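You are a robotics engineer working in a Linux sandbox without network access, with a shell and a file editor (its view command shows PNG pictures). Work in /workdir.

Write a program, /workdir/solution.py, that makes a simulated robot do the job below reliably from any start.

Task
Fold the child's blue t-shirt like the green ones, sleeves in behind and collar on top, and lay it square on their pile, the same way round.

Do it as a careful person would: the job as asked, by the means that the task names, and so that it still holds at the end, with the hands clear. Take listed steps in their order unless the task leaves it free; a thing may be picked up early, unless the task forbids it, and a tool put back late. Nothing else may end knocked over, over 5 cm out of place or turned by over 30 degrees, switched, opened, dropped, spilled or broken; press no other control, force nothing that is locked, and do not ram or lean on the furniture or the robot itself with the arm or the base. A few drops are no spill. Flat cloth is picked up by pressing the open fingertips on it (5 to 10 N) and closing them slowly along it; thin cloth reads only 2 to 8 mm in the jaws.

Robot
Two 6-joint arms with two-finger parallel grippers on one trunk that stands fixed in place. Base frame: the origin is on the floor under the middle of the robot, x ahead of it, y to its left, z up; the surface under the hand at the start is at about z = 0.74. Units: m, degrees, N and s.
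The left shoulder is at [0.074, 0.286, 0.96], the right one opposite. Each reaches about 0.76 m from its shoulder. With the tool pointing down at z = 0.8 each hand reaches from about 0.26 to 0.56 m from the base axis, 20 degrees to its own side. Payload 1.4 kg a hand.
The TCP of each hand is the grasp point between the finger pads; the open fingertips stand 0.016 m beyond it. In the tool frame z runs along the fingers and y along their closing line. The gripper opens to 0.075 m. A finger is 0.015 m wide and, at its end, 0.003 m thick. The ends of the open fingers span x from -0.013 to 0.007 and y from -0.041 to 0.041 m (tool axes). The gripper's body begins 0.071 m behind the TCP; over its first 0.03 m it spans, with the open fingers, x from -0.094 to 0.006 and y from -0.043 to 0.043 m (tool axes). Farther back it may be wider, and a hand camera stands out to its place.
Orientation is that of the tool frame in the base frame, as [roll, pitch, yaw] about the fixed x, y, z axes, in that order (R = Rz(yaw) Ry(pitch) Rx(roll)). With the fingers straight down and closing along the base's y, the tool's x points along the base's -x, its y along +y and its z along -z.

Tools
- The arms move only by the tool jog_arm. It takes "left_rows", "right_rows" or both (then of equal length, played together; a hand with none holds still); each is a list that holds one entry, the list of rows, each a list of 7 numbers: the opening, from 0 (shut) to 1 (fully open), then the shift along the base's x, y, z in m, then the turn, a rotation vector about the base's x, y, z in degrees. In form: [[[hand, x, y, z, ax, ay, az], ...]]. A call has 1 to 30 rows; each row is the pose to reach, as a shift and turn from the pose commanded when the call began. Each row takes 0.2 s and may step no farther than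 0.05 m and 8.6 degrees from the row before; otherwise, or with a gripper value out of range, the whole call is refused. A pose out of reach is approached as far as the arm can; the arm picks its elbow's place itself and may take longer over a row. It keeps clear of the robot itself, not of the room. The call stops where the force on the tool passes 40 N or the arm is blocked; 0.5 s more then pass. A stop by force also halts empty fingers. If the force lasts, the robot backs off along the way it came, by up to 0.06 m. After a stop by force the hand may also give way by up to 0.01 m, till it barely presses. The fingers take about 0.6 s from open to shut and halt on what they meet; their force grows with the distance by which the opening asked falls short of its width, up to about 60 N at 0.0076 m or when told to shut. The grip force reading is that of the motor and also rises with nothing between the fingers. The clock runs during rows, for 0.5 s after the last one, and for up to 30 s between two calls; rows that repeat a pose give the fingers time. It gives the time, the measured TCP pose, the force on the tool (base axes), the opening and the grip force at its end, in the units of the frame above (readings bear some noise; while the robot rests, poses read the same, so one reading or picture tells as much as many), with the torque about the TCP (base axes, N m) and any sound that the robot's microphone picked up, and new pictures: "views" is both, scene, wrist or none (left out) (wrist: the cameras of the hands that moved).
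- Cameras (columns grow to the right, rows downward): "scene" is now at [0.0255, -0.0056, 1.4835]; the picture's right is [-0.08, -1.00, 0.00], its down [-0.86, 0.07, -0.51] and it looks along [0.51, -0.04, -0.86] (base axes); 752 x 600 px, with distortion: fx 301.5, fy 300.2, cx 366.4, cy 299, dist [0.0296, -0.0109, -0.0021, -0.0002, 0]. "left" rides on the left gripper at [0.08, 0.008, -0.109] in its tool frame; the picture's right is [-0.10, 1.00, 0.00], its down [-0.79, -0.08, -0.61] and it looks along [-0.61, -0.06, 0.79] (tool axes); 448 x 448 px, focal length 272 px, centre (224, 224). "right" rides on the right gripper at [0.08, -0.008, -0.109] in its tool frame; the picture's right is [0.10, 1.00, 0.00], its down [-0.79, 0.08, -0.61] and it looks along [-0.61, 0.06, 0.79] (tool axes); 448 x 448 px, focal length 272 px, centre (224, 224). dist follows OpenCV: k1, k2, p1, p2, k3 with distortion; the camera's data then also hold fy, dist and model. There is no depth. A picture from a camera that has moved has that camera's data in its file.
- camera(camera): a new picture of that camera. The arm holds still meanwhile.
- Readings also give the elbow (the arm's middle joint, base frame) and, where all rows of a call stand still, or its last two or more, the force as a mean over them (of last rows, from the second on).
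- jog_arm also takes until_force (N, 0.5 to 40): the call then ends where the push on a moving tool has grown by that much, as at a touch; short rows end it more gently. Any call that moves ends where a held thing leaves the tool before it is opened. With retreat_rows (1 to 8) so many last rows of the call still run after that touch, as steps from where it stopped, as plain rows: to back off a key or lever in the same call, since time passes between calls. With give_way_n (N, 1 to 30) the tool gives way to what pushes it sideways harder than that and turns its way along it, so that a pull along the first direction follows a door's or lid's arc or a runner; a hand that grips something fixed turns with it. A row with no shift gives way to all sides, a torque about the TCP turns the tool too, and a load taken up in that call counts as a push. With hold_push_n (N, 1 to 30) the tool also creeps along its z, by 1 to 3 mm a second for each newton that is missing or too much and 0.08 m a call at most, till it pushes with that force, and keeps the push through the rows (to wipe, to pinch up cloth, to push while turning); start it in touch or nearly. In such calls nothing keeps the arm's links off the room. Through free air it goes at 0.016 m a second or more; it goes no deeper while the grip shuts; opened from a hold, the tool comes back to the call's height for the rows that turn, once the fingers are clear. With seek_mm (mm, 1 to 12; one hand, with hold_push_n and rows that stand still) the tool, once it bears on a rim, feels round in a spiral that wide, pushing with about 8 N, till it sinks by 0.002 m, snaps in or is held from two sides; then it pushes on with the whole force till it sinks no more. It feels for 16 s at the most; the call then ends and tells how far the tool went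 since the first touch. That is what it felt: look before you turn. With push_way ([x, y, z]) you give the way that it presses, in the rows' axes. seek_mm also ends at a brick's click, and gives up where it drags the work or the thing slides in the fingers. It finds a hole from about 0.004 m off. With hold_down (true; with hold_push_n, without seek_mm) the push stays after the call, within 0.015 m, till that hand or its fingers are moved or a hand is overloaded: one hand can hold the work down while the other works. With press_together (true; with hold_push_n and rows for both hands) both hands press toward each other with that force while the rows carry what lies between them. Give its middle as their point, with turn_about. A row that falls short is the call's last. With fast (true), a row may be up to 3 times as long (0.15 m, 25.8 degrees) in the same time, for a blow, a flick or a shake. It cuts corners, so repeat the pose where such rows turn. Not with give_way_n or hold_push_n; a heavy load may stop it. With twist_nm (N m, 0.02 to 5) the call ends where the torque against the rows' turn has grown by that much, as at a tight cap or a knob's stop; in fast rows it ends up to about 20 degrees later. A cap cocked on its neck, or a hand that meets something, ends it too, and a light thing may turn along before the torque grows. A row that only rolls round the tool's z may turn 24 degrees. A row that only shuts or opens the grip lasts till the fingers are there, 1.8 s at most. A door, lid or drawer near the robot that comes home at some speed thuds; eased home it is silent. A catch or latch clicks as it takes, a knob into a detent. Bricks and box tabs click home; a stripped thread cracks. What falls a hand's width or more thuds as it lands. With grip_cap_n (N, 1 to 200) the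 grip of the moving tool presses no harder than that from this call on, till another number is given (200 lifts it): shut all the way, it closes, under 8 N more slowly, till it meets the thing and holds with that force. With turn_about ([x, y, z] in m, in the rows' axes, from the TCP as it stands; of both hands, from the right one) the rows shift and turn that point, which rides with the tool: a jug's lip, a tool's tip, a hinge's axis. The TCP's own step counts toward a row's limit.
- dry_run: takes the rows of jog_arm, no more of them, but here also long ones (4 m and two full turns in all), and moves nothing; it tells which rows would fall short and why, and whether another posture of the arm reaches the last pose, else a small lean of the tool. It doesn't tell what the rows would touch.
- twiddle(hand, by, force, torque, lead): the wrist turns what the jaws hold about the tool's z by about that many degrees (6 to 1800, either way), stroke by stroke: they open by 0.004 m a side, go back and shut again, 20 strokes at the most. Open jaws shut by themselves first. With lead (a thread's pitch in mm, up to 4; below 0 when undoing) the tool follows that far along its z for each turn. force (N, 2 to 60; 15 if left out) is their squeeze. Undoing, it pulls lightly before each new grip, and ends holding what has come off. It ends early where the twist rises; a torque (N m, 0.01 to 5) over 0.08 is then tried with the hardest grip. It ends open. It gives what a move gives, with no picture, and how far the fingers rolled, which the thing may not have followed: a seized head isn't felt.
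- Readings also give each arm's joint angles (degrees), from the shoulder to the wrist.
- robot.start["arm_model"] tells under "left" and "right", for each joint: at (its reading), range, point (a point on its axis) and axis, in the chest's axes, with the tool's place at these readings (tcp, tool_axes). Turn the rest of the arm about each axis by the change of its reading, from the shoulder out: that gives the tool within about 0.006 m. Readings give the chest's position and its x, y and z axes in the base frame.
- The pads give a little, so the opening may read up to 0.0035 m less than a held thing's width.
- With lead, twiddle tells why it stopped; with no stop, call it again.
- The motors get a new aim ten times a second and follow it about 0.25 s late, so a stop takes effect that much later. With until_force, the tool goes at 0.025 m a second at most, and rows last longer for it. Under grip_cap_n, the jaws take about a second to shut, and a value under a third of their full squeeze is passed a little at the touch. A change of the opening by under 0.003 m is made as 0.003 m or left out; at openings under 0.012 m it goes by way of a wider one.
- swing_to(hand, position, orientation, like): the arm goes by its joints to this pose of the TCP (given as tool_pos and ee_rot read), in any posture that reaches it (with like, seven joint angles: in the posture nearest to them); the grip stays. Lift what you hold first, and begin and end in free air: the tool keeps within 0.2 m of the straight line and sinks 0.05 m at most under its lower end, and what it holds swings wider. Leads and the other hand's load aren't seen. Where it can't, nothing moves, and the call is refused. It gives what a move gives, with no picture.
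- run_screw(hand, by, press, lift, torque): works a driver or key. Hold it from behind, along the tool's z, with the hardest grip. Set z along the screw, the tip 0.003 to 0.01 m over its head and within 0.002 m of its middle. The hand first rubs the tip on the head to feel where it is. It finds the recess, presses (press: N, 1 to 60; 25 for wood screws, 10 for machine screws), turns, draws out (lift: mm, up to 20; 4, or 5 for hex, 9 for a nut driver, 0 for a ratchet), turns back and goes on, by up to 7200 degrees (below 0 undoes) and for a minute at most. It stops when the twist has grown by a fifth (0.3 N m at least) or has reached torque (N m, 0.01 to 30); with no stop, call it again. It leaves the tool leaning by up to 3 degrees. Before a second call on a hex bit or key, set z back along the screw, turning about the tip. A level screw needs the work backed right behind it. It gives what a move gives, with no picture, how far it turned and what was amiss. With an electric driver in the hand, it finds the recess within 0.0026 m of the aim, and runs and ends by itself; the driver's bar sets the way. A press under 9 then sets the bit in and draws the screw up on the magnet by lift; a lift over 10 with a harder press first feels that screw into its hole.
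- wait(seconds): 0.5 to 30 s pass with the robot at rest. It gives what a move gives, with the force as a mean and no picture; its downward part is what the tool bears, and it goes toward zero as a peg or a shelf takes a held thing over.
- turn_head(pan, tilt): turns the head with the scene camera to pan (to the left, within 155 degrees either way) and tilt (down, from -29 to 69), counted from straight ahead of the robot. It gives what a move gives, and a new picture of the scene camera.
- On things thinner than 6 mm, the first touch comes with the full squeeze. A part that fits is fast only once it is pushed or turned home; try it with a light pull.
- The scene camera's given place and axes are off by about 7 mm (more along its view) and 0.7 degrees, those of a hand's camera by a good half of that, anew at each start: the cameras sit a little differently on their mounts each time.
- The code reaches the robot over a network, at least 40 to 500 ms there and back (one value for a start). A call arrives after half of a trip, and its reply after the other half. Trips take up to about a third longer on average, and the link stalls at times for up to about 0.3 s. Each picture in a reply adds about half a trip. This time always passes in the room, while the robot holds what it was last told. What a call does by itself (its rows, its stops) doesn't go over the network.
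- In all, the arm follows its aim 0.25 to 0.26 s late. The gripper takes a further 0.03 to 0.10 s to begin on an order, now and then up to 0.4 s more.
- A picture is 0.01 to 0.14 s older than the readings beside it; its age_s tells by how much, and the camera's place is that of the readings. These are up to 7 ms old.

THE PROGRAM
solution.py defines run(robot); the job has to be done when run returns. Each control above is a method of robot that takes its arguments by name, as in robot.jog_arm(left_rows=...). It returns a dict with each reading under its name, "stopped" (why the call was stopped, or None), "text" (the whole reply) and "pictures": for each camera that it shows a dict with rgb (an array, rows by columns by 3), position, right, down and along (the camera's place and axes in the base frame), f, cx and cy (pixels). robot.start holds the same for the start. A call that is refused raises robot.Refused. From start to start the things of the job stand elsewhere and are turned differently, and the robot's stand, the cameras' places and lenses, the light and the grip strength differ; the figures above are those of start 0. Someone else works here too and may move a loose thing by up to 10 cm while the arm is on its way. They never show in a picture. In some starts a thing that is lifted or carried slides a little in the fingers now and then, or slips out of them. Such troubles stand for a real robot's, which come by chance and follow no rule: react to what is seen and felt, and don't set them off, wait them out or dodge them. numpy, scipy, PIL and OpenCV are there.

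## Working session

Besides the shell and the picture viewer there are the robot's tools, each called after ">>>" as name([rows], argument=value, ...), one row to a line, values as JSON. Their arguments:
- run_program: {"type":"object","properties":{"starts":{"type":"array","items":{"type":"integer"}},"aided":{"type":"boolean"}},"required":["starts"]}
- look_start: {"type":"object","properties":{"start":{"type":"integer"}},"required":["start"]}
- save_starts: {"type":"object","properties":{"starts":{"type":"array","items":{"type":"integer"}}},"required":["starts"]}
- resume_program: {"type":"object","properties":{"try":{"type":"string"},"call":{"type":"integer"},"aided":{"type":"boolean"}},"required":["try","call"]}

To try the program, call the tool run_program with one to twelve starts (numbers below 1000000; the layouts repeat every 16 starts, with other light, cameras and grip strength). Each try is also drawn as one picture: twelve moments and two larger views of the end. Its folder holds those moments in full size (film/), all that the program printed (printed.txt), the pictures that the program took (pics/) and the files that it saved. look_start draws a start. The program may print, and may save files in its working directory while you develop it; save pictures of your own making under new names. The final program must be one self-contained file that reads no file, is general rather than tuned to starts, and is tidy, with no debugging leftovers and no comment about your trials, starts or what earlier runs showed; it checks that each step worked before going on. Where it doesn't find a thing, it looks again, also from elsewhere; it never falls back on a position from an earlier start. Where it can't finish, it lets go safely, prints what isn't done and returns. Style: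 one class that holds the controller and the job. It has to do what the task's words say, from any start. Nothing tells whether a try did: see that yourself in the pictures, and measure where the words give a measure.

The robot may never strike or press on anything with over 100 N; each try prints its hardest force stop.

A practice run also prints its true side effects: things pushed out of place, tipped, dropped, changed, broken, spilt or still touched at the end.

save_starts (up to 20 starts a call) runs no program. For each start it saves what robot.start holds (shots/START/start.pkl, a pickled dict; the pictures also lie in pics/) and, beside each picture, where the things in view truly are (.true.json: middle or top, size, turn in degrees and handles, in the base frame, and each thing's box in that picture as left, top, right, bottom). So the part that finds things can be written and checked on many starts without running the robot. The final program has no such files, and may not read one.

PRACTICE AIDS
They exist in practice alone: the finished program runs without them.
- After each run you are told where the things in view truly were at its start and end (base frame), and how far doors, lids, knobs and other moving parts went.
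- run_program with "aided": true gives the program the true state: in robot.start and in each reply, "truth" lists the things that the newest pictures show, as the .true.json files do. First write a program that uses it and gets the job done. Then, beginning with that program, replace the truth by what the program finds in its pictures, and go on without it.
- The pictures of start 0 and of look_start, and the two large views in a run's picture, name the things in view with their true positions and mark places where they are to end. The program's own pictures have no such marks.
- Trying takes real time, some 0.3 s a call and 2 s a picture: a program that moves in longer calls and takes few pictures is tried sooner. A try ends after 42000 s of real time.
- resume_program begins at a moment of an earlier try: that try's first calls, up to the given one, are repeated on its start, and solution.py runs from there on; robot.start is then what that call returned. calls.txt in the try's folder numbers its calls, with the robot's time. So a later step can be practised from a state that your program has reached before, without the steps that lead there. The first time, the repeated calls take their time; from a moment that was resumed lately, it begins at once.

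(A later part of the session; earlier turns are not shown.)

```bash
cd /workdir; cat src/e_spread.py src/f_fold.py
```

```text
    # ---------------------------------------------------------------- spreading the shirt out

    def choose_workplace(self):
        """Where the flat shirt's collar belongs: as near the middle as the table allows, its hem toward both hands."""
        for aside in np.copysign(np.arange(0, 0.37, 0.01), self.table[0]):
            self.origin, self.heading = np.array([0.29 + 0.09 * abs(aside), aside]), -78 * aside
            self.origin[0] += max(0.02 - self.room(self.origin), 0)
            if all(self.room(self.spot(*p)) > -0.012 for p in PATTERN - [PATTERN[0, 0], 0]):
                break
        self.front = np.clip(self.origin, [0, -0.15], [1, 0.15])

    def spot(self, along, across=0.0):
        """A place on the table, counted from where the collar of the flat shirt belongs."""
        return self.origin + along * unit(self.heading) + across * unit(self.heading + 90)

    def room(self, p):
        """How far a place lies inside the table's near edge."""
        return p @ unit(self.table[0]) - self.table[1]

    def both(self, stages, splay=45, lean=0):
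        """Ways for two hands from (middle, height, bearing from right to left, gap) for each stage.

        With no splay the hands head toward each other; it turns them away from the robot.
        """
        ways = {hand: [] for hand in HANDS}
        for (middle, z, line, gap), hand in itertools.product(stages, HANDS):
            tip = at(middle + SIDE[hand] * gap / 2 * unit(line), z)
            own = self.azimuth(hand, tip)
            heading = own + np.clip(wrap(line - 90 - SIDE[hand] * (90 - splay) - own), -105, 105)
            ways[hand].append((tip, self.leant(hand, tip, tool(heading, lean))))
        return ways

    def pinching_place(self, hand, outline, corner):
        """A place just inside the corner, or as near to it as the hand and the table reach; or None."""
        wanted = corner[0] - 0.011 * unit(corner[1])
        places = self.grid(wanted, 0, (0.08, 0.08), 0.002).reshape(-1, 2)
        inset = -self.distance_field(outline, 0.002)(places @ [1, 1j])
        fit = ((inset > 0.003) & (norm(places - ARM_BASE[hand]) < 0.66) & (self.room(places) > 0.012)
               & ~self.covers_pile(places, 0.03))
        return places[fit][np.argmin((norm(places - wanted) + 0.5 * inset)[fit])] if fit.any() else None

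    def plan_hold(self, outline, left, right):
        """Pinching poses at two corners, the way from there up to the hang, and its gap; or None."""
        places = {hand: self.pinching_place(hand, outline, corner) for hand, corner in zip(HANDS, (left, right))}
        if any(p is None for p in places.values()):
            return None
        line = 90 + wrap(bearing(places["left"] - places["right"]) - 90)
        if abs(line - 90 + self.heading) > 115:
            return None
        options = [self.grips(hand, places[hand], outward, line - 90 - SIDE[hand] * 70)
                   for hand, (_, outward) in zip(HANDS, (left, right))]
        start, gap = (places["left"] + places["right"]) / 2, max(norm(places["left"] - places["right"]), 0.16)
        lift = self.both([(start + (self.front + [0.08, 0] - start) * share, z, line + (90 - line) * share, gap)
                          for share, z in ((0.4, 0.92), (0.8, 1.05), (1, HANG))])
        tries = 0
        for pair in sorted(itertools.product(*options), key=lambda pair: pair[0][0] + pair[1][0]):
            poses = {hand: pose for hand, (_, pose) in zip(HANDS, pair)}
            if self.clearance(poses) < 0.006 + 0.004 * tries:
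                continue
            up = {hand: [(tip + 0.06 * UP, frame)] + lift[hand] for hand, (tip, frame) in poses.items()}
            if self.can_pinch(poses, up):
                return poses, up, gap
            tries += 1
            if tries == 8:
                break
        return None

    def tighten(self, stage, gap, step, limit, splay=45):
        """Moves the hands apart till the cloth holds them back; gives the gap at which it is just taut."""
        while gap < limit:
            gap += step
            if not self.carry(self.both([(*stage, gap)], splay)):
                return None
            measured = norm(self.tip("left")[:2] - self.tip("right")[:2])
            if gap - measured > 0.006:
                return measured - 0.35 * (gap - measured) - 0.006
        return gap

    def put_down(self):
        """Lays whatever the hands still hold on the middle of the table and lets go."""
        idle = [hand for hand in HANDS if not self.holds(hand)]
        busy = [hand for hand in HANDS if hand not in idle]
        if idle:
            self.move({hand: [(self.aim[hand][0] + 0.01 * UP, self.aim[hand][1], 0.5, 3)] for hand in idle})
            self.rest(*idle)
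        if len(busy) == 2:
            gap = max(0.16, norm(self.tip("left") - self.tip("right")) - 0.03)
            if min(self.tip(hand)[2] for hand in HANDS) > 0.85:
                self.move(self.both([(self.front + [0.3, 0], TABLE + 0.03, 90, gap)]))
        elif busy and self.tip(busy[0])[2] > 0.85:
            hand = busy[0]
            stages = [at(self.front + [0.12, -0.1 * SIDE[hand]], 1.1),
                      at(self.front + [0.22, 0.18 * SIDE[hand]], TABLE + 0.03)]
            self.move({hand: [(tip, tool(self.azimuth(hand, tip))) for tip in stages]})
        if busy:
            self.let_go({hand: np.zeros(2) for hand in busy}, 0.5)

    def hang(self, poses, up, gap):
        """Hangs the shirt taut between the hands; gives their gap, or None with the hands empty."""
        stage = (self.front + [0.08, 0], HANG, 90)
        if self.pinch(poses) and self.carry(up) and (gap := self.tighten(stage, gap - 0.01, 0.035, 0.54)):
            return gap
        self.put_down()
        return None

    def lay_away(self, gap):
        """Lowers the hanging shirt near the table's edge and draws it out, so that its near side ends on top."""
        near = max(-0.08, 0.19 - min(self.spot(0, side * gap / 2)[0] for side in (1, -1)))
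        stages = [(near, HANG), (near, 1.13), (0.12 + 0.4 * near, 0.99), (0.26, 0.855), (0.365, 0.78), (0.4, TABLE + 0.018)]
        if not self.carry(self.both([(self.spot(along), z, self.heading + 90, gap) for along, z in stages]), 0.04):
            return self.put_down()
        self.let_go({hand: 0.028 * unit(self.heading + 50 * SIDE[hand]) for hand in HANDS})
        return True

    def lay_turned(self, gap):
        """Lays the shirt down a quarter turn round, so that the hands can change over."""
        side = -1 if self.front[1] < -0.05 else 1
        (near, far), base = HANDS[::side], np.array([0.29, 0.7 * self.front[1]])
        stages = [(0.13, 0.08, 1.14, 35), (0.16, 0.19, 1.04, 58), (0.175, 0.11, 0.88, 68), (0.18, 0.02, TABLE + 0.022, 75)]
        if not self.carry(self.both([(base + [x, side * y], z, 90 + side * twist, gap)
                                     for x, y, z, twist in stages], 70), 0.04):
            return self.put_down()
        self.let_go({far: 0.025 * unit(-45 * side)})
        tip, frame = self.aim[near]
        end = tip[:2] + 0.12 * unit(-87 * side)
        self.move({near: [(at(end + [1.4 * max(0.04 - self.room(end), 0), 0], tip[2]), frame)]}, 0.04)
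        self.let_go({near: 0.025 * unit(-115 * side)})
        return True

    def drag_in(self, outline):
        """Draws the shirt by one hand off the pile, or to where both can reach it."""
        places = [(p - 0.03 * unit(outward), PILE_TOP, outward)
                  for p, outward in self.corners(self.outline(self.cam, PILE_TOP + 0.012)) if self.covers_pile(p, 0.01)]
        places += [(p - 0.02 * unit(outward), TABLE, outward)
                   for p, outward in self.corners(outline) if not self.covers_pile(p, 0.06)]
        for k, hand in itertools.product(self.random.permutation(len(places)), self.random.permutation(HANDS)):
            p, z, outward = places[k]
            for _, (_, frame) in self.grips(hand, p, outward, self.azimuth(hand, p))[:1]:
                pose = {hand: (at(p, z), frame)}
                up = {hand: [(at(p, z + 0.1), frame), (at(self.front + [0.12, 0], 1.1), tool(-40 * SIDE[hand]))]}
                if self.room(p) > 0.012 and self.can_pinch(pose, up):
                    if self.pinch(pose, 0.6):
                        self.move(up)
                    return self.put_down()
        return None

    def turn_over(self, outline, state):
        """Hangs the shirt from its best two corners and lays it down again; gives the new state.

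        That is "laid" when it was laid from its hem with the back up, "turned" when the hands have to change over.
        A "tangled" shirt is taken by other corners than before.
        """
        if self.covers_pile(outline, -0.02).any():
            return self.drag_in(outline)

        def holds():
            if state in ("laid", "turned") and (corners := self.corners(outline)):
                places = [self.released[OTHER[hand] if state == "turned" else hand] for hand in HANDS]
                pair = [min(corners, key=lambda corner: norm(corner[0] - p)) for p in places]
                if all(norm(corner[0] - p) < 0.07 for corner, p in zip(pair, places)):
                    yield 1.0, pair
            for (hem, pair), way in itertools.product(self.holds_to_try(outline, state == "tangled")[:8], (1, -1)):
                yield hem, sorted(pair, key=lambda corner: -way * corner[0][1])

        for hem, pair in holds():
            if plan := self.plan_hold(outline, *pair):
                break
        else:
            return self.drag_in(outline)
        if not (gap := self.hang(*plan)):
            return None
        if hem < 0.3 or not 0.2 < gap < 0.33:
            self.lay_away(gap)
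        elif self.shows_print(self.look()):
            return "turned" if self.lay_turned(gap) else None
        elif self.lay_away(gap):
            return "laid"
        return None

    # ---------------------------------------------------------------- folding

    def farthest(self, outline, neck, heading, way, reach):
        """The outline's point on the table that lies farthest that way; all as (along, across) from the neck."""
        local = (outline - neck) @ axes(heading)
        local = local[(self.room(outline) > 0.015) & (local[:, 0] > reach[0]) & (local[:, 0] < reach[1])]
        return local[np.argmax(local @ way)] if len(local) else np.zeros(2)

    def fold_over(self, p, q, heading, ease):
        """Pinches the cloth's edge at p, or as near as can be reached, and turns it over to q.

        At the top of its arc the hand gives the cloth so much ease toward the collar.
        """
        hands = sorted(HANDS, key=lambda hand: max(norm(p - ARM_BASE[hand]), norm(q - ARM_BASE[hand])))
        rise = 0.055 + 0.15 * norm(q - p)
        for back, hand in itertools.product(np.arange(0, 0.07, 0.005), hands):
            start = p - back * unit(heading)
            for cost, (tip, frame) in self.grips(hand, start, heading + 90, heading)[:1]:
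                arc = [at(start + (q - p) * share - ease * height * unit(heading), TABLE + 0.014 + rise * height)
                       for share, height in ((0.05, 0.2), (0.3, 0.65), (0.6, 1), (0.85, 0.7), (1, 0.35), (1, 0))]
                level = tool(bearing(frame[:2, 1]) - 90)
                way = {hand: [(point, self.leant(hand, point, level)) for point in arc]}
                if cost < 60 and self.can_pinch({hand: (tip, frame)}, way):
                    if self.pinch({hand: (tip, frame)}) and self.carry(way, 0.035):
                        self.let_go({hand: 0.032 * (q - p) / norm(q - p)})
                        return True
                    return self.put_down()
        return None

    def flap(self, outline, neck, heading, side, sleeve):
        """Where to pinch a sleeve or a hem corner, and where to lay it, as (along, across) from the neck."""
        if sleeve:
            p = self.farthest(outline, neck, heading, [-0.35, side], (0.03, 0.2)) + [0.005, -0.008 * side]
            line = SLEEVE_FOLD + 0.12 * max(0.222 - side * p[1], 0)
            return p, np.array([p[0] - 0.035, 2 * line * side - p[1]])
        p = self.farthest(outline, neck, heading, [0.6, side], (0.33, 0.5)) - [0.014, 0.005 * side]
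        return p, np.array([p[0], (2 * HEM_FOLD - 0.143) * side])

    def fold_sides(self, outline, neck, heading):
        """Folds each hem corner and sleeve over the back; gives the outline of the strip, or None."""
        for side, sleeve in itertools.product((1, -1), (False, True)):
            for miss in range(3):
                p, q = self.flap(outline, neck, heading, side, sleeve)
                if side * p[1] < 0.105:
                    break
                p = p - [0, 0.006 * miss * side]
                done = self.fold_over(neck + axes(heading) @ p, neck + axes(heading) @ q, heading, 0 if sleeve else 0.015)
                before, outline = outline, self.survey()
                if outline is None or not done and norm(outline.mean(axis=0) - before.mean(axis=0)) > 0.025:
                    return None
                if done and side * self.flap(outline, neck, heading, side, sleeve)[0][1] < side * p[1] - 0.015:
                    break
            else:
                return None
        _, length, width = self.extent(outline, self.rectangle(outline)[1])
        return outline if length > 0.38 and width < FOLDED[1] + 0.04 else None

    def turned_in(self, hand, heading, inward, lean):
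        """Heading and lean of a hand turned inward by that angle; it goes back first where its wrist can't turn so far."""
        way = heading - inward * SIDE[hand]
        return (way + 180, -lean / 2) if SIDE[hand] * self.heading < -10 else (way, lean)

    def facing(self, middle, z, heading, gap, inward, lean=28):
        """Poses of two hands that hold the ends of an edge."""
        poses = {}
        for hand in HANDS:
            tip = at(middle + SIDE[hand] * gap / 2 * unit(heading + 90), z)
            poses[hand] = (tip, self.leant(hand, tip, tool(*self.turned_in(hand, heading, inward, lean))))
        return poses

    @staticmethod
    def chain(stages):
        return {hand: [stage[hand] for stage in stages] for hand in HANDS}

    def corner_poses(self, middle, heading, gap, inward):
        """Pinching poses of two hands that face each other, leant till there is room between them."""
        return max((self.facing(middle, TABLE, heading, gap, inward, lean) for lean in range(28, 43, 2)),
                   key=lambda poses: min(self.clearance(poses), 0.014))

    def near_edge(self, outline, heading, slope, inset):
        """The middle and width of the outline a little way in from its two near corners."""
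        local = self.resample(outline, 600) @ axes(heading)
        along = np.mean([local[np.argmax(local @ [-slope, side]), 0] for side in (1, -1)]) + inset
        across = local[np.abs(local[:, 0] - along) < 0.003, 1]
        return axes(heading) @ [along, (across.min() + across.max()) / 2], np.ptp(across)

    def fold_collar(self, outline, miss):
        """Turns the collar half of the strip over onto the hem half; gives its heading, or None."""
        middle, heading, _, _ = self.rectangle(outline)
        heading = self.heading + wrap(heading - self.heading, 180)
        along, across = axes(heading).T
        neck = middle + along * ((outline - middle) @ along).min()
        reach = (outline - neck) @ along
        hem = self.extent(outline[reach > reach.max() - 0.08], heading)[0] + 0.04 * along
        start, width = self.near_edge(outline, heading, 0.7, 0.007 + 0.005 * miss)
        gap = width - 0.026 - 0.006 * miss
        end = hem + (OVERLAP - (start - neck) @ along) * along
        back = np.clip(max(norm(end + SIDE[hand] * gap / 2 * across - ARM_BASE[hand]) for hand in HANDS) - 0.7, 0, 0.05)
        poses, gap = self.corner_poses(start, heading, gap, 115), gap + 0.012
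        rise = self.chain([self.facing(start + ahead * along, TABLE + z, heading, gap, inward, 32) for ahead, z, inward
                           in ((-back, 0.02, 115), (0.015 - back, 0.04, 105), (0.05 - back, 0.1, 95), (0.11 - back, 0.15, 90))])
        if not (self.pinch(poses, 0.55 + 0.08 * miss, 4 + miss) and self.carry(rise, 0.04)):
            return self.put_down()
        if (seen := self.outline(self.look())) is not None:
            end -= along * np.clip(np.percentile(reach, 96) - np.percentile((seen - neck) @ along, 96), 0, 0.06 + back)
        fall = self.chain([self.facing(end - short * along, TABLE + z, heading, gap, inward) for short, z, inward
                           in ((0.18, 0.165, 90), (0.08, 0.12, 85), (0.015, 0.06, 80), (0, 0.035, 80))])
        if not self.carry(fall, 0.035):
            return self.put_down()
        self.let_go({hand: 0.022 * along + 0.008 * SIDE[hand] * across for hand in HANDS}, 0.3)
        return heading

    def measure(self, outline, heading):
        """The folded shirt's place near that heading, with its length and width."""
        heading += wrap(self.rectangle(outline)[1] - heading, 90)
        centre, *size = self.extent(outline, heading)
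        return Place(centre, heading), np.array(size)

    def flaw(self, outline, heading, z):
        """Under 1 if the shirt is a smooth, square packet of the green ones' size with its print in the middle on top."""
        centre, found, *size = self.rectangle(outline)
        bulk = np.array(size if abs(wrap(found - heading, 180)) < 45 else size[::-1])
        if bulk.min() < 0.12:
            return np.inf
        (_, heading), size = self.measure(outline, heading)
        local = (outline - centre) @ axes(heading)
        sticking_out = max(-local[:, 0].min() - bulk[0] / 2, np.abs(local[:, 1]).max() - bulk[1] / 2)
        empty = 1 - cv2.contourArea(outline.astype(np.float32)) / np.ptp(local, axis=0).prod()
        view = self.top_view(self.cam, centre, heading, bulk - 0.03, z + 0.025)
        blue, cells = self.blue({"rgb": view}), self.grid(0, 0, bulk - 0.03, 0.002)
        plain = cv2.erode(np.float32(blue), np.ones((9, 9))) * (np.abs(cells[..., 0] + 0.005) < bulk[0] / 2 - 0.055)
        if np.count_nonzero(~blue) < 300 or not plain.any():
            return np.inf
        fine, coarse = (cv2.GaussianBlur(np.log(view.sum(axis=2) + 1) * plain, (0, 0), sigma)[plain > 0]
                        / cv2.GaussianBlur(plain, (0, 0), sigma)[plain > 0] for sigma in (1.5, 6))
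        return max(np.abs((bulk + size) / 2 + [0.01, 0.005] - FOLDED).max() / 0.02, sticking_out / 0.014, empty / 0.2,
                   abs(cells[~blue][:, 1].mean()) / 0.018, np.abs(fine - coarse).mean() / 0.032)

    def fold(self, outline, neck, heading):
        """Folds the flat shirt; gives the packet's heading, or None."""
        outline = self.fold_sides(outline, neck, heading)
        for miss in range(4):
            if outline is None or self.rectangle(outline)[2] < 0.38:
                break
            if (heading := self.fold_collar(outline, miss)) is not None:
                return heading
            outline = self.survey()
        return None
```

```bash
cd /workdir; cat src/g_pile.py src/h_job.py src/z_run.py; cat dev/u6.py dev/mk2.py dev/devtools.py
```

```text
    # ---------------------------------------------------------------- the pile

    def sight_pile(self, expected):
        """Looks for the pile. An arm that hides a part of it is swung away for a second picture, which fills the gap."""
        self.survey()
        place = expected or self.find_pile(self.cam)
        for hand in HANDS:
            if place and place.centre[0] < 0.32 and SIDE[hand] * place.centre[1] > 0.42:
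                tip = at(ARM_BASE[hand] + 0.62 * unit(-35 * SIDE[hand]), 0.98)
                self.move({hand: [(tip, tool(-35 * SIDE[hand], 50))]})
                cloth = (self.green(self.cam) | self.blue(self.cam))[..., None]
                self.cam = dict(self.cam, rgb=np.where(cloth, self.cam["rgb"], self.look()["rgb"]))
                self.rest(hand)
        return self.find_pile(self.cam, expected) or expected

    def watch_pile(self):
        """Finds the pile. Where someone else has moved it, its home moves along."""
        found = self.sight_pile(self.pile)
        shift, twist = found.centre - self.pile.centre, wrap(found.heading - self.pile.heading)
        if norm(shift) > 0.03:
            self.home = Place(self.home.centre + shift, self.home.heading + twist)
        self.pile = found

    def covers_pile(self, points, margin=0.0):
        """Which points lie over the pile."""
        return (np.abs((points - self.pile.centre) @ axes(self.pile.heading)) < FOLDED / 2 + margin).all(axis=-1)

    def route(self, goal, outline):
        """Places, a short step apart, that take the pile to the goal: on the table, in reach and clear of the outline.

        The pile turns only while it slides, so a turn on the spot becomes a small detour.
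        """
        start = np.r_[self.pile.centre, self.pile.heading]
        end = np.r_[goal.centre, start[2] + wrap(goal.heading - start[2])]
        least = min(0.006 * abs(end[2] - start[2]), 0.2)
        span = max(norm(end[:2] - start[:2]), least, 0.01)
        bends = (start + end) / 2 + self.random.uniform(-1, 1, (1500, 1, 3)) * [0.5, 0.5, 80] * span
        bends[0] = (start + end) / 2
        share = np.linspace(0, 1, math.ceil(span / 0.08) + 1)[1:, None]
        paths = np.concatenate([start + (bends - start) * share, bends + (end - bends) * share], axis=1)
        centres = paths[..., :2]
        reach = np.minimum(*(norm(centres - ARM_BASE[hand]) for hand in HANDS))
        trouble = np.maximum.reduce([min(0.1, self.room(goal.centre)) - self.room(centres), reach - 0.63, 0.24 - reach])
        if outline is not None:
            local = (self.resample(outline, 60) - centres[:, :, None]) @ [1, 1j] * np.exp(-1j * np.radians(paths[..., 2:]))
            gaps = np.maximum(np.abs(local.real) - FOLDED[0] / 2, np.abs(local.imag) - FOLDED[1] / 2)
            trouble = np.maximum(trouble, 0.3 * (0.04 - gaps.min(axis=2)))
        legs = np.array([bends[:, 0] - start, end - bends[:, 0]])
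        length = norm(legs * [1, 1, 0.002]).sum(axis=0) + 2 * np.maximum(least - norm(legs[..., :2]).sum(axis=0), 0)
        return [Place(p[:2], p[2]) for p in paths[np.argmin(length + 30 * np.maximum(trouble, 0).sum(axis=1))]]

    def sliding_way(self, hand, stages, spot, twist, z):
        """Poses of a hand that presses on a spot of the pile and leads it through the stages, as far as it can."""
        way, spot = [], (spot - self.pile.centre) @ axes(self.pile.heading)
        for before, (centre, heading) in zip(stages[:1] + stages, stages):
            lead = 0.02 * (centre - before.centre) / max(norm(centre - before.centre), 0.01)
            place = at(centre + axes(heading) @ spot + lead, z)
            heading += twist + np.clip(heading - stages[0].heading, -7, 7)
            frame = self.leant(hand, place, tool(heading), 4, heading)
            hand_low = (HAND_BALLS[2:, :3] - FINGERTIP) @ frame[2] - HAND_BALLS[2:, 3]
            if self.slack(hand, place, frame) < 1 or hand_low.min() < 0 or self.clearance({hand: (place, frame)}) < 0:
                break
            way.append((self.pressed(hand, place, 10), frame))
        return way

    def slide_pile(self, goal, cover=0.0):
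        """Slides the pile under the open fingertips as far as one hand can; gives where it should be.

        A firm press near its middle, one finger behind the other, keeps the shirts from shifting on each other.
        """
        stages, options = [self.pile] + self.route(goal, None if cover else self.outline(self.cam)), []
        for hand, twist, nearer in itertools.product(HANDS, range(-180, 180, 15), (0, 0.02, 0.04)):
            spot = self.pile.centre - nearer * unit(self.azimuth(hand, self.pile.centre))
            if len(way := self.sliding_way(hand, stages, spot, twist, PILE_TOP + cover / 2)) > 1:
                awkward = np.mean([abs(wrap(bearing(b[1][:, 1]) - bearing(b[0] - a[0]), 180))
                                   + 0.5 * abs(self.joints(hand, *b)[0][5]) for a, b in zip(way, way[1:])])
                options.append((awkward / 200 + 20 * nearer - 2 * len(way) / len(stages), hand, spot, way))
        if not options:
            return None
        _, hand, spot, way = min(options, key=lambda option: option[0])
        top, frame, (end, last) = at(spot, PILE_TOP + cover), way[0][1], way[-1]
        if not self.move({hand: self.way_to(hand, top, frame, 1.0)}) or self.has_moved(self.blue if cover else self.green):
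            return None
        self.move({hand: [(self.pressed(hand, top, 0), frame, None, 2), (*way[0], None, 4)] + way[1:]
                   + [(end, last, None, 2), (at(end, top[2] + 0.04), last)]}, 0.018)
        return stages[len(way) - 1]

    @staticmethod
    def plan_push(start, goal):
        """The arc of places along which one push takes the pile toward the goal, the edge to push and where along it."""
        shift, wanted = goal.centre - start.centre, wrap(goal.heading - start.heading)
        face = round(wrap(bearing(shift) - start.heading - wanted / 2) / 90)
        slant, length = wrap(bearing(shift) - start.heading - 90 * face), max(norm(shift), 0.001)
        twist = np.clip(np.clip(0.8 * wanted, 2 * (slant - 27), 2 * (slant + 27)), wanted - 14, wanted + 14)
        twist = np.clip(twist, -230 * length, 230 * length)
        depth, span, lever = FOLDED[face % 2] / 2, FOLDED[1 - face % 2] / 2 - 0.05, 0.012 * math.radians(twist) / length
        aside = np.clip(-depth * math.tan(math.radians(np.clip(slant - twist / 2, -27, 27))) - lever, -span, span)
        way = start.heading + 90 * face - math.degrees(math.atan((aside + lever) / depth))
        arc = shift @ unit(way + twist / 2) / np.sinc(twist / 360)
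        return [Place(start.centre + arc * share * np.sinc(twist * share / 360) * unit(way + twist * share / 2),
                      start.heading + twist * share) for share in np.linspace(0, 1, 7)], face, aside

    def pushing_way(self, places, face, aside):
        """A hand, its way there and its poses with the open fingertips at the lowest shirt's edge; or None."""
        for (facing, lean, edge), hand in itertools.product(((180, -10, 0.006), (0, 42, 0.004)), HANDS):
            poses = []
            for (centre, heading), back in zip(places[:1] + places + places[-1:], [0.035] + [0] * len(places) + [0.03]):
                inward = heading + 90 * face
                tip = at(centre + axes(inward) @ [-FOLDED[face % 2] / 2 - edge - back, aside], TABLE + 0.012)
                frame = self.leant(hand, tip, tool(inward + facing, lean), 2, inward + facing)
                if self.slack(hand, tip, frame) < 0 or frame[:2, 2] @ unit(inward) < (-0.3 if facing else 0.5):
                    break
                poses.append((tip, frame))
            else:
                over = self.way_to(hand, poses[0][0] + 0.05 * UP, poses[0][1], 1.0)
                if self.is_free({hand: over + poses}):
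                    return hand, over, poses
        return None

    def push_pile(self, goal):
        """Makes the first of one or two pushes that take the pile to the goal; gives where it should be."""
        def cost(*pushes):
            end = pushes[-1][0][-1]
            rooms = [self.room(place.centre) for push in pushes for place in push[0]]
            return (max(norm(end.centre - goal.centre) / 0.015, abs(wrap(end.heading - goal.heading)) / 15, 1)
                    + 50 * max(min(rooms[0], 0.09) - min(rooms), 0)
                    + sum(0.3 + 2 * norm(push[0][-1].centre - push[0][0].centre) for push in pushes))

        plans = [[self.plan_push(self.pile, goal)]]
        for x, y, twist in self.random.uniform(-1, 1, (1500, 3)) * [0.25, 0.25, 70]:
            first = self.plan_push(self.pile, Place((self.pile.centre + goal.centre) / 2 + [x, y], self.pile.heading + twist))
            if norm(first[0][-1].centre - self.pile.centre) > 0.025:
                plans.append([first, self.plan_push(first[0][-1], goal)])
        for pushes in sorted(plans, key=lambda pushes: cost(*pushes))[:200]:
            if all(self.pushing_way(*push) for push in pushes):
                hand, over, poses = self.pushing_way(*pushes[0])
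                if not self.move({hand: over}) or self.has_moved(self.blue):
                    return None
                self.move({hand: poses + [(poses[-1][0] + 0.09 * UP, poses[-1][1])]}, 0.014)
                return pushes[0][0][-1]
        return self.slide_pile(goal, 0.025)

    def bring_pile(self, goal, miss):
        """Moves the pile toward goal() till miss() is under 1, looking after each move; tells whether it came near."""
        self.watch_pile()
        for _ in range(8):
            if miss() < 1:
                break
            top = self.top_view(self.cam, *self.pile, FOLDED - 0.06, PILE_TOP)
            expected = self.push_pile(goal()) if self.blue({"rgb": top}).mean() > 0.2 else self.slide_pile(goal())
            if expected:
                self.pile = self.sight_pile(expected)
            else:
                self.watch_pile()
        return miss() < 1.6

    def park_pile(self):
        """Takes the pile out of the room that the shirt needs."""
        side = np.sign(self.origin[1] if abs(self.origin[1]) > 0.05 else self.pile.centre[1])

        def miss():
            along, across = (self.pile.centre - self.origin) @ axes(self.heading)
            half = np.abs(axes(self.pile.heading - self.heading)) @ FOLDED / 2
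            return min(0.28 + half[1] - side * across, 0.13 + along + half[0]) / 0.02

        def goal():
            centre = self.spot((self.pile.centre - self.origin) @ unit(self.heading), 0.39 * side)
            room = self.room(centre)
            return Place(centre + unit(self.heading) * np.clip(2 * (np.clip(room, 0.13, 0.55) - room), -0.4, 0.15),
                         self.heading)

        return self.bring_pile(goal, miss)

    def fetch_pile(self, packet, length):
        """Slides the pile to just in front of the folded shirt, the same way round."""
        goal = Place(packet.centre - unit(packet.heading) * (length / 2 + FOLDED[0] / 2 + 0.04), packet.heading)

        def miss():
            ahead, aside = (self.pile.centre - goal.centre) @ axes(goal.heading)
            return max(ahead / 0.012, -ahead / 0.025, abs(aside) / 0.03, abs(wrap(self.pile.heading - goal.heading)) / 10)

        return self.room(goal.centre) > 0.03 and self.bring_pile(lambda: goal, miss)

    def return_pile(self):
        """Brings the pile back to where it lay at first."""
        return self.bring_pile(lambda: self.home, lambda: max(norm(self.pile.centre - self.home.centre) / 0.025,
                                                              abs(wrap(self.pile.heading - self.home.heading)) / 17))

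    def draw_on(self, outline, packet, miss):
        """Takes the folded shirt by the corners of its fold and draws it over the pile; tells whether it held."""
        along, across = axes(packet.heading).T
        start, width = self.near_edge(outline, packet.heading, 1, 0.008 + 0.005 * miss)
        poses, gap = self.corner_poses(start, packet.heading, width - 0.04, 90), width - 0.036
        ahead, heading = unit(self.pile.heading), self.pile.heading
        end = self.pile.centre + axes(heading) @ ((start - packet.centre) @ axes(packet.heading))
        way = self.chain([self.facing(middle, z, heading, gap, 90) for middle, z, heading in (
            (start, TABLE + 0.03, packet.heading), (start - 0.02 * along, PILE_TOP + 0.04, packet.heading),
            (end + 0.14 * ahead, PILE_TOP + 0.07, heading), (end + 0.06 * ahead, PILE_TOP + 0.06, heading),
            (end + 0.003 * ahead, PILE_TOP + 0.035, heading), (end, PILE_TOP + 0.012, heading))])
        if not (self.pinch(poses, 0.7, 4) and self.carry(way, 0.027)):
            return self.put_down()
        self.let_go({hand: 0.02 * SIDE[hand] * across - 0.005 * ahead for hand in HANDS}, 0.45)
        return True

    def stack(self, heading):
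        """Gets the folded shirt onto the pile; tells whether it was drawn on."""
        for miss in range(3):
            if (outline := self.survey(TABLE + 0.012)) is None or self.covers_pile(outline, -0.02).any():
                return False
            packet, size = self.measure(outline, heading)
            if size.max() > 0.28 or abs(packet.heading - self.heading) > 22 or not self.fetch_pile(packet, size[0]):
                return False
            if (outline := self.survey(TABLE + 0.012)) is None:
                return False
            seen = self.measure(outline, heading)[0]
            drawn = norm(seen.centre - packet.centre) < 0.015 and self.draw_on(outline, seen, miss)
            self.survey()
            if drawn:
                found = self.find_pile(self.cam, self.pile)
                if found and norm(found.centre - self.pile.centre) > 0.015:
                    self.pile = found
                return True
        return False

    def stacked_flaw(self):
        """Under 1 if the shirt lies neatly on the pile, edge over edge."""
        if (outline := self.outline(self.cam, PILE_TOP + 0.012)) is None:
            return np.inf
        local = (outline - self.pile.centre) @ axes(self.pile.heading)
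        edges = np.r_[local.max(axis=0), -local.min(axis=0)] - np.tile(FOLDED / 2, 2)
        askew = abs(self.measure(outline, self.pile.heading)[0].heading - self.pile.heading)
        return max(edges.max() / 0.018, -edges.min() / 0.025, askew / 8, self.flaw(outline, self.pile.heading, PILE_TOP))

    # ---------------------------------------------------------------- the job

    def look_around(self):
        """Turns the head till the shirt and the pile are in view; tells whether they are."""
        self.rest(*HANDS)
        for pan, tilt in VIEWS:
            self.reading = self.robot.turn_head(pan=pan, tilt=tilt)
            if self.survey() is not None and (self.pile or self.find_pile(self.cam)):
                return True
        return False

    def prepare(self):
        """Finds the shirt, the pile and the table; tells whether all are there."""
        if not self.look_around():
            return False
        self.calibrate()
        self.home = self.pile = self.sight_pile(None)
        if (outline := self.survey()) is None or not self.pile:
            return False
        self.table = self.find_table(self.cam, outline.mean(axis=0))
        self.choose_workplace()
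        return True

    def spread(self):
        """Hangs and lays the shirt till it lies flat, back up and collar near; gives outline, neck and heading."""
        state, refused = None, 0
        for turns_left in range(TURNS, -1, -1):
            self.park_pile()
            if (outline := self.survey()) is None:
                break
            if state == "laid" and not self.shows_print(self.cam):
                neck, heading, flaw = self.fit_flat(outline)
                if flaw < 1 + 0.15 * refused:
                    return outline, neck, heading
                refused += 1
                state = "tangled" if refused % 3 == 0 else "laid" if flaw < 3 else None
            if turns_left:
                state = self.turn_over(outline, state)
        return None

    def attempt(self, allowed):
        """Spreads, folds and stacks the shirt, as long as its flaw is allowed; gives that flaw, or None if it broke off."""
        if not (flat := self.spread()) or (heading := self.fold(*flat)) is None:
            return None
        outline = self.survey(TABLE + 0.018)
        if outline is None or self.flaw(outline, heading, TABLE) > 1.25 * allowed or not self.stack(heading):
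            return None
        if (flaw := self.stacked_flaw()) > allowed:
            return None
        self.return_pile()
        outline = self.outline(self.cam, PILE_TOP + 0.012)
        return flaw if outline is not None and self.covers_pile(outline, 0.035).all() else None

    def work(self):
        """Does the job; gives what is left undone."""
        if not self.prepare():
            return ["the blue shirt, the green pile or their table was not found"]
        undone = ["the shirt does not lie folded on the pile"]
        for allowed in ALLOWED_FLAWS:
            last = self.reading["t"] > PATIENCE
            if (flaw := self.attempt(np.inf if last else allowed)) is not None:
                undone = [] if flaw <= 1 else ["the shirt does not lie neat and square on the pile"]
            if flaw is not None or last or not self.look_around():
                break
        return undone + ([] if self.return_pile() else ["the pile is not back in its place"])

    def run(self):
        """Does the job, ends with the hands empty and clear, and prints what isn't done."""
        try:
            undone = self.work()
        except self.robot.Refused as refusal:
            undone = [f"the job was broken off, as the robot refused a call: {refusal}"]
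            self.aim = {hand: self.pose(hand) for hand in HANDS}
            self.put_down()
        self.rest(*HANDS)
        for line in undone:
            print("Not done:", line)


def run(robot):
    ShirtFolder(robot).run()
import traceback
class J(ShirtFolder):
    def plan_hold(j,O,a,b):
        r=super().plan_hold(O,a,b); K=getattr(j.robot,'K',np.zeros((5,3))); print('   plan',a[0],b[0],bool(r),[int(np.argmin(norm(K[:,:2]-c[0]))) for c in (a,b)],[round(float(norm(K[:,:2]-c[0]).min()),3) for c in (a,b)]); return r
    def calibrate(j):
        super().calibrate(); print('CAL',j.camera_error*1000,j.joint_error)
    def show_hand(j,h):
        r=super().show_hand(h); j.__dict__.setdefault('background',{})[h]=r; return r
    def choose_workplace(j):
        super().choose_workplace(); print('TABLE',j.table,j.origin,j.heading)
        for h,r in j.background.items(): print('RES',h,np.array([norm(project(j.cam,t+f@pt)-px) for po,pt,px in r for t,f in[j.converted(h,po,1)]]).round(1))
def logged(name,args=False):
    f=getattr(ShirtFolder,name)
    def g(j,*a):
        r=f(j,*a); print(name.upper(),[x for x in a if not callable(x) and (not isinstance(x,np.ndarray) or x.size<4)] if args else '',r if not isinstance(r,np.ndarray) else r.shape); return r
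    setattr(J,name,g)
for n in('turn_over','fit_flat','fold_sides','fold_collar','flaw','stacked_flaw','attempt','stack','draw_on','fetch_pile','return_pile','sight_pile','drag_in'): logged(n)
for n in('fold_over','push_pile','slide_pile'): logged(n,True)
def run(robot):
    global ALLOWED_FLAWS,TURNS,PATIENCE
    ALLOWED_FLAWS=(0.9,np.inf); TURNS=10; j=begin(robot,J)
    try: j.run(); print('END',j.pile,j.home); after(j)
    except Exception: print(traceback.format_exc())

def after(j):
    snap(j,'end'); c,h=j.pile
    def views(tag):
        for k,(off,z,hd,lean) in enumerate([((0.0,0.2),0.79,-90,65),((-0.06,0),0.92,0,20)]):
            tip=at(c+axes(h)@off,z); fr=j.leant('right',tip,tool(h+hd,lean))
            way={'right':[(at(tip,max(z,0.92)),fr,1.0),(tip,fr)]}
            if j.is_free(way): j.move(way); snap(j,f'{tag}{k}','right'); j.move({'right':way['right'][:1]})
    views('v')
    if abs(j.heading)<5 and c[1]<-0.48:
        way=[]
        for off in((-0.085,0.045),(-0.085,-0.045),(0,0),(0.06,0.045),(0.06,-0.045)):
            p=c+axes(h)@off; fr=j.leant('right',at(p,0.8),tool(h,10)); way+=[(at(p,0.84),fr,0.6),(j.pressed('right',at(p,PILE_TOP+0.005),6),fr,None,4),(at(p,0.84),fr)]
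        j.move({'right':way}); views('w'); j.rest('right'); snap(j,'patted')
"""mk2.py EXPERIMENT [TRY CALL]: builds solution.py from src + devtools + experiment"""
import sys,glob,pickle,os,numpy as np
src=''.join(open(f).read() for f in sorted(glob.glob('/workdir/src/[a-y]_*.py'))); head=''
if len(sys.argv)>2:
    tr,call=sys.argv[2:4]; D=f'/workdir/runs/{tr}/'
    t=[float(l.split()[1]) for l in open(D+'calls.txt') if l.split()[0]==call][0]
    if os.path.exists(D+'state.pkl'):
        S=[]; f=open(D+'state.pkl','rb')
        while f.peek(1): S.append(pickle.load(f))
        ts=max(s[0] for s in S if s[0]<=t+0.06); d=[s for s in S if s[0]==ts][-1][1]
    else:
        st=min((eval(l) for l in open(D+'state.txt')),key=lambda s:abs(s['t']-t)); ts=st['t']
        d=dict(aim={h:tuple(map(np.array,v)) for h,v in st['cmd'].items()},opening=st['open'],camera_error=np.array(st['fix']),tip_offset={h:np.array(v) for h,v in st['off'].items()})
    print('resume',t,ts); head=f'STATE={pickle.dumps(d).hex()!r}\n'
open('/workdir/solution.py','w').write(head+src+open('/workdir/dev/devtools.py').read()+open('/workdir/dev/'+sys.argv[1]).read())

import time, pickle, sys
np.set_printoptions(precision=3,suppress=True,linewidth=160)
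def print(*a,**k):
    with open('log.txt','a') as f: f.write(re.sub(r'np.float64\((-?\d+\.\d{1,3})\d*\)',r'\1',' '.join(map(str,a))).replace('array','')+'\n')
class Tap:
    """logs calls, keeps pictures and state"""
    def __init__(s,robot): s.r=robot; s.start=robot.start; s.Refused=robot.Refused; s.n=0; s.t0=time.time(); s.job=None; s.tag=''
    def who(s):
        f=sys._getframe(2); names=[]
        while f and len(names)<2:
            if f.f_code.co_name not in('move','carry','survey','<dictcomp>','look','photo'): names.append(f.f_code.co_name)
            f=f.f_back
        return names
    def jog_arm(s,**k):
        rep=s.r.jog_arm(**k); j=s.job; j.reading=rep
        o=f"{'<'.join(s.who())} t={rep['t']:.1f} w={time.time()-s.t0:.0f}"+(f" STOP={rep['stopped']}" if rep['stopped'] else '')
        for h in HANDS:
            if h+'_rows' in k: o+=f" |{h[0]} {j.tip(h)} e{np.round(1000*(j.tip(h)-j.aim[h][0])).astype(int)} F{np.round(rep[h+'_force']).astype(int)} w{rep[h+'_gripper_width']*1000:.1f}"
        print(o)
        for l in rep['text'].split('\n'):
            if not l.startswith(('t:','left_','right_','chest','head pan','left joints','right joints','truth','stopped')): print('     >',l[:200])
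        s.dump(rep['t']); return rep
    def dump(s,t):
        d={k:(tuple(v) if isinstance(v,Place) else v) for k,v in vars(s.job).items() if k not in('robot','reading','cam','background') and not callable(v)}
        with open('state.pkl','ab') as f: pickle.dump((t,d),f)
    def camera(s,camera):
        rep=s.r.camera(camera=camera); j=s.job; s.n+=1; c=rep['pictures'][camera]
        if s.who()[0] in('show_hand',): return rep
        if s.who()[0]=='has_moved' and not j.__dict__.get('keep'): return rep
        if camera=='scene' and hasattr(j,'corrected'): c=j.corrected(c,j.camera_error)
        tr=rep.get('truth',[]); tr=tr['things'] if isinstance(tr,dict) else tr
        pickle.dump(dict(c,truth=tr,tips={h:j.tip(h) for h in HANDS},Rs={h:j.pose(h)[1] for h in HANDS},open=dict(j.opening),table=j.table,pile=j.pile and tuple(j.pile),origin=j.origin),open(f'p{s.n:03d}_{camera}_{s.tag or s.who()[0]}.pkl','wb')); s.tag=''
        s.truth=tr
        for t in tr:
            if 'blue' in t['name']: s.K=np.array(t['own_corners']+[t['neck']]); s.blue=t; print(f'   pic{s.n} truth',s.K.tolist(),t['lies_open'],t['top_z'],[(u['centre'][:2],u['yaw']+90) for u in sorted([u for u in tr if 'green' in u['name']],key=lambda u:-u['centre'][2])])
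        s.dump(j.reading['t']); return rep
    def dry_run(s,**k):
        try: rep=s.r.dry_run(**k)
        except s.Refused as e: print('     dry refused',e); raise
        if 'every row' not in rep['text']: print('     dry',rep['text'][:130])
        return rep
    def __getattr__(s,k): return getattr(s.r,k)
def begin(robot,cls):
    tap=Tap(robot); j=tap.job=cls(tap)
    if 'STATE' in globals(): vars(j).update(pickle.loads(bytes.fromhex(STATE)))
    for k in('pile','home'):
        if getattr(j,k): setattr(j,k,Place(*getattr(j,k)[:2]))
    return j
def snap(j,tag,cam='scene'):
    j.robot.tag=tag; c=j.robot.camera(cam)['pictures'][cam]
    return j.corrected(c,j.camera_error) if cam=='scene' else c
def check(j,ways,tag=''):
    rows=j.rows(ways); print('   check',tag,len(rows),'clear',round(min(j.clearance(r) for r in rows),3),'slack',[round(min(j.slack(h,*r[h][:2]) for r in rows)) for h in ways])
```

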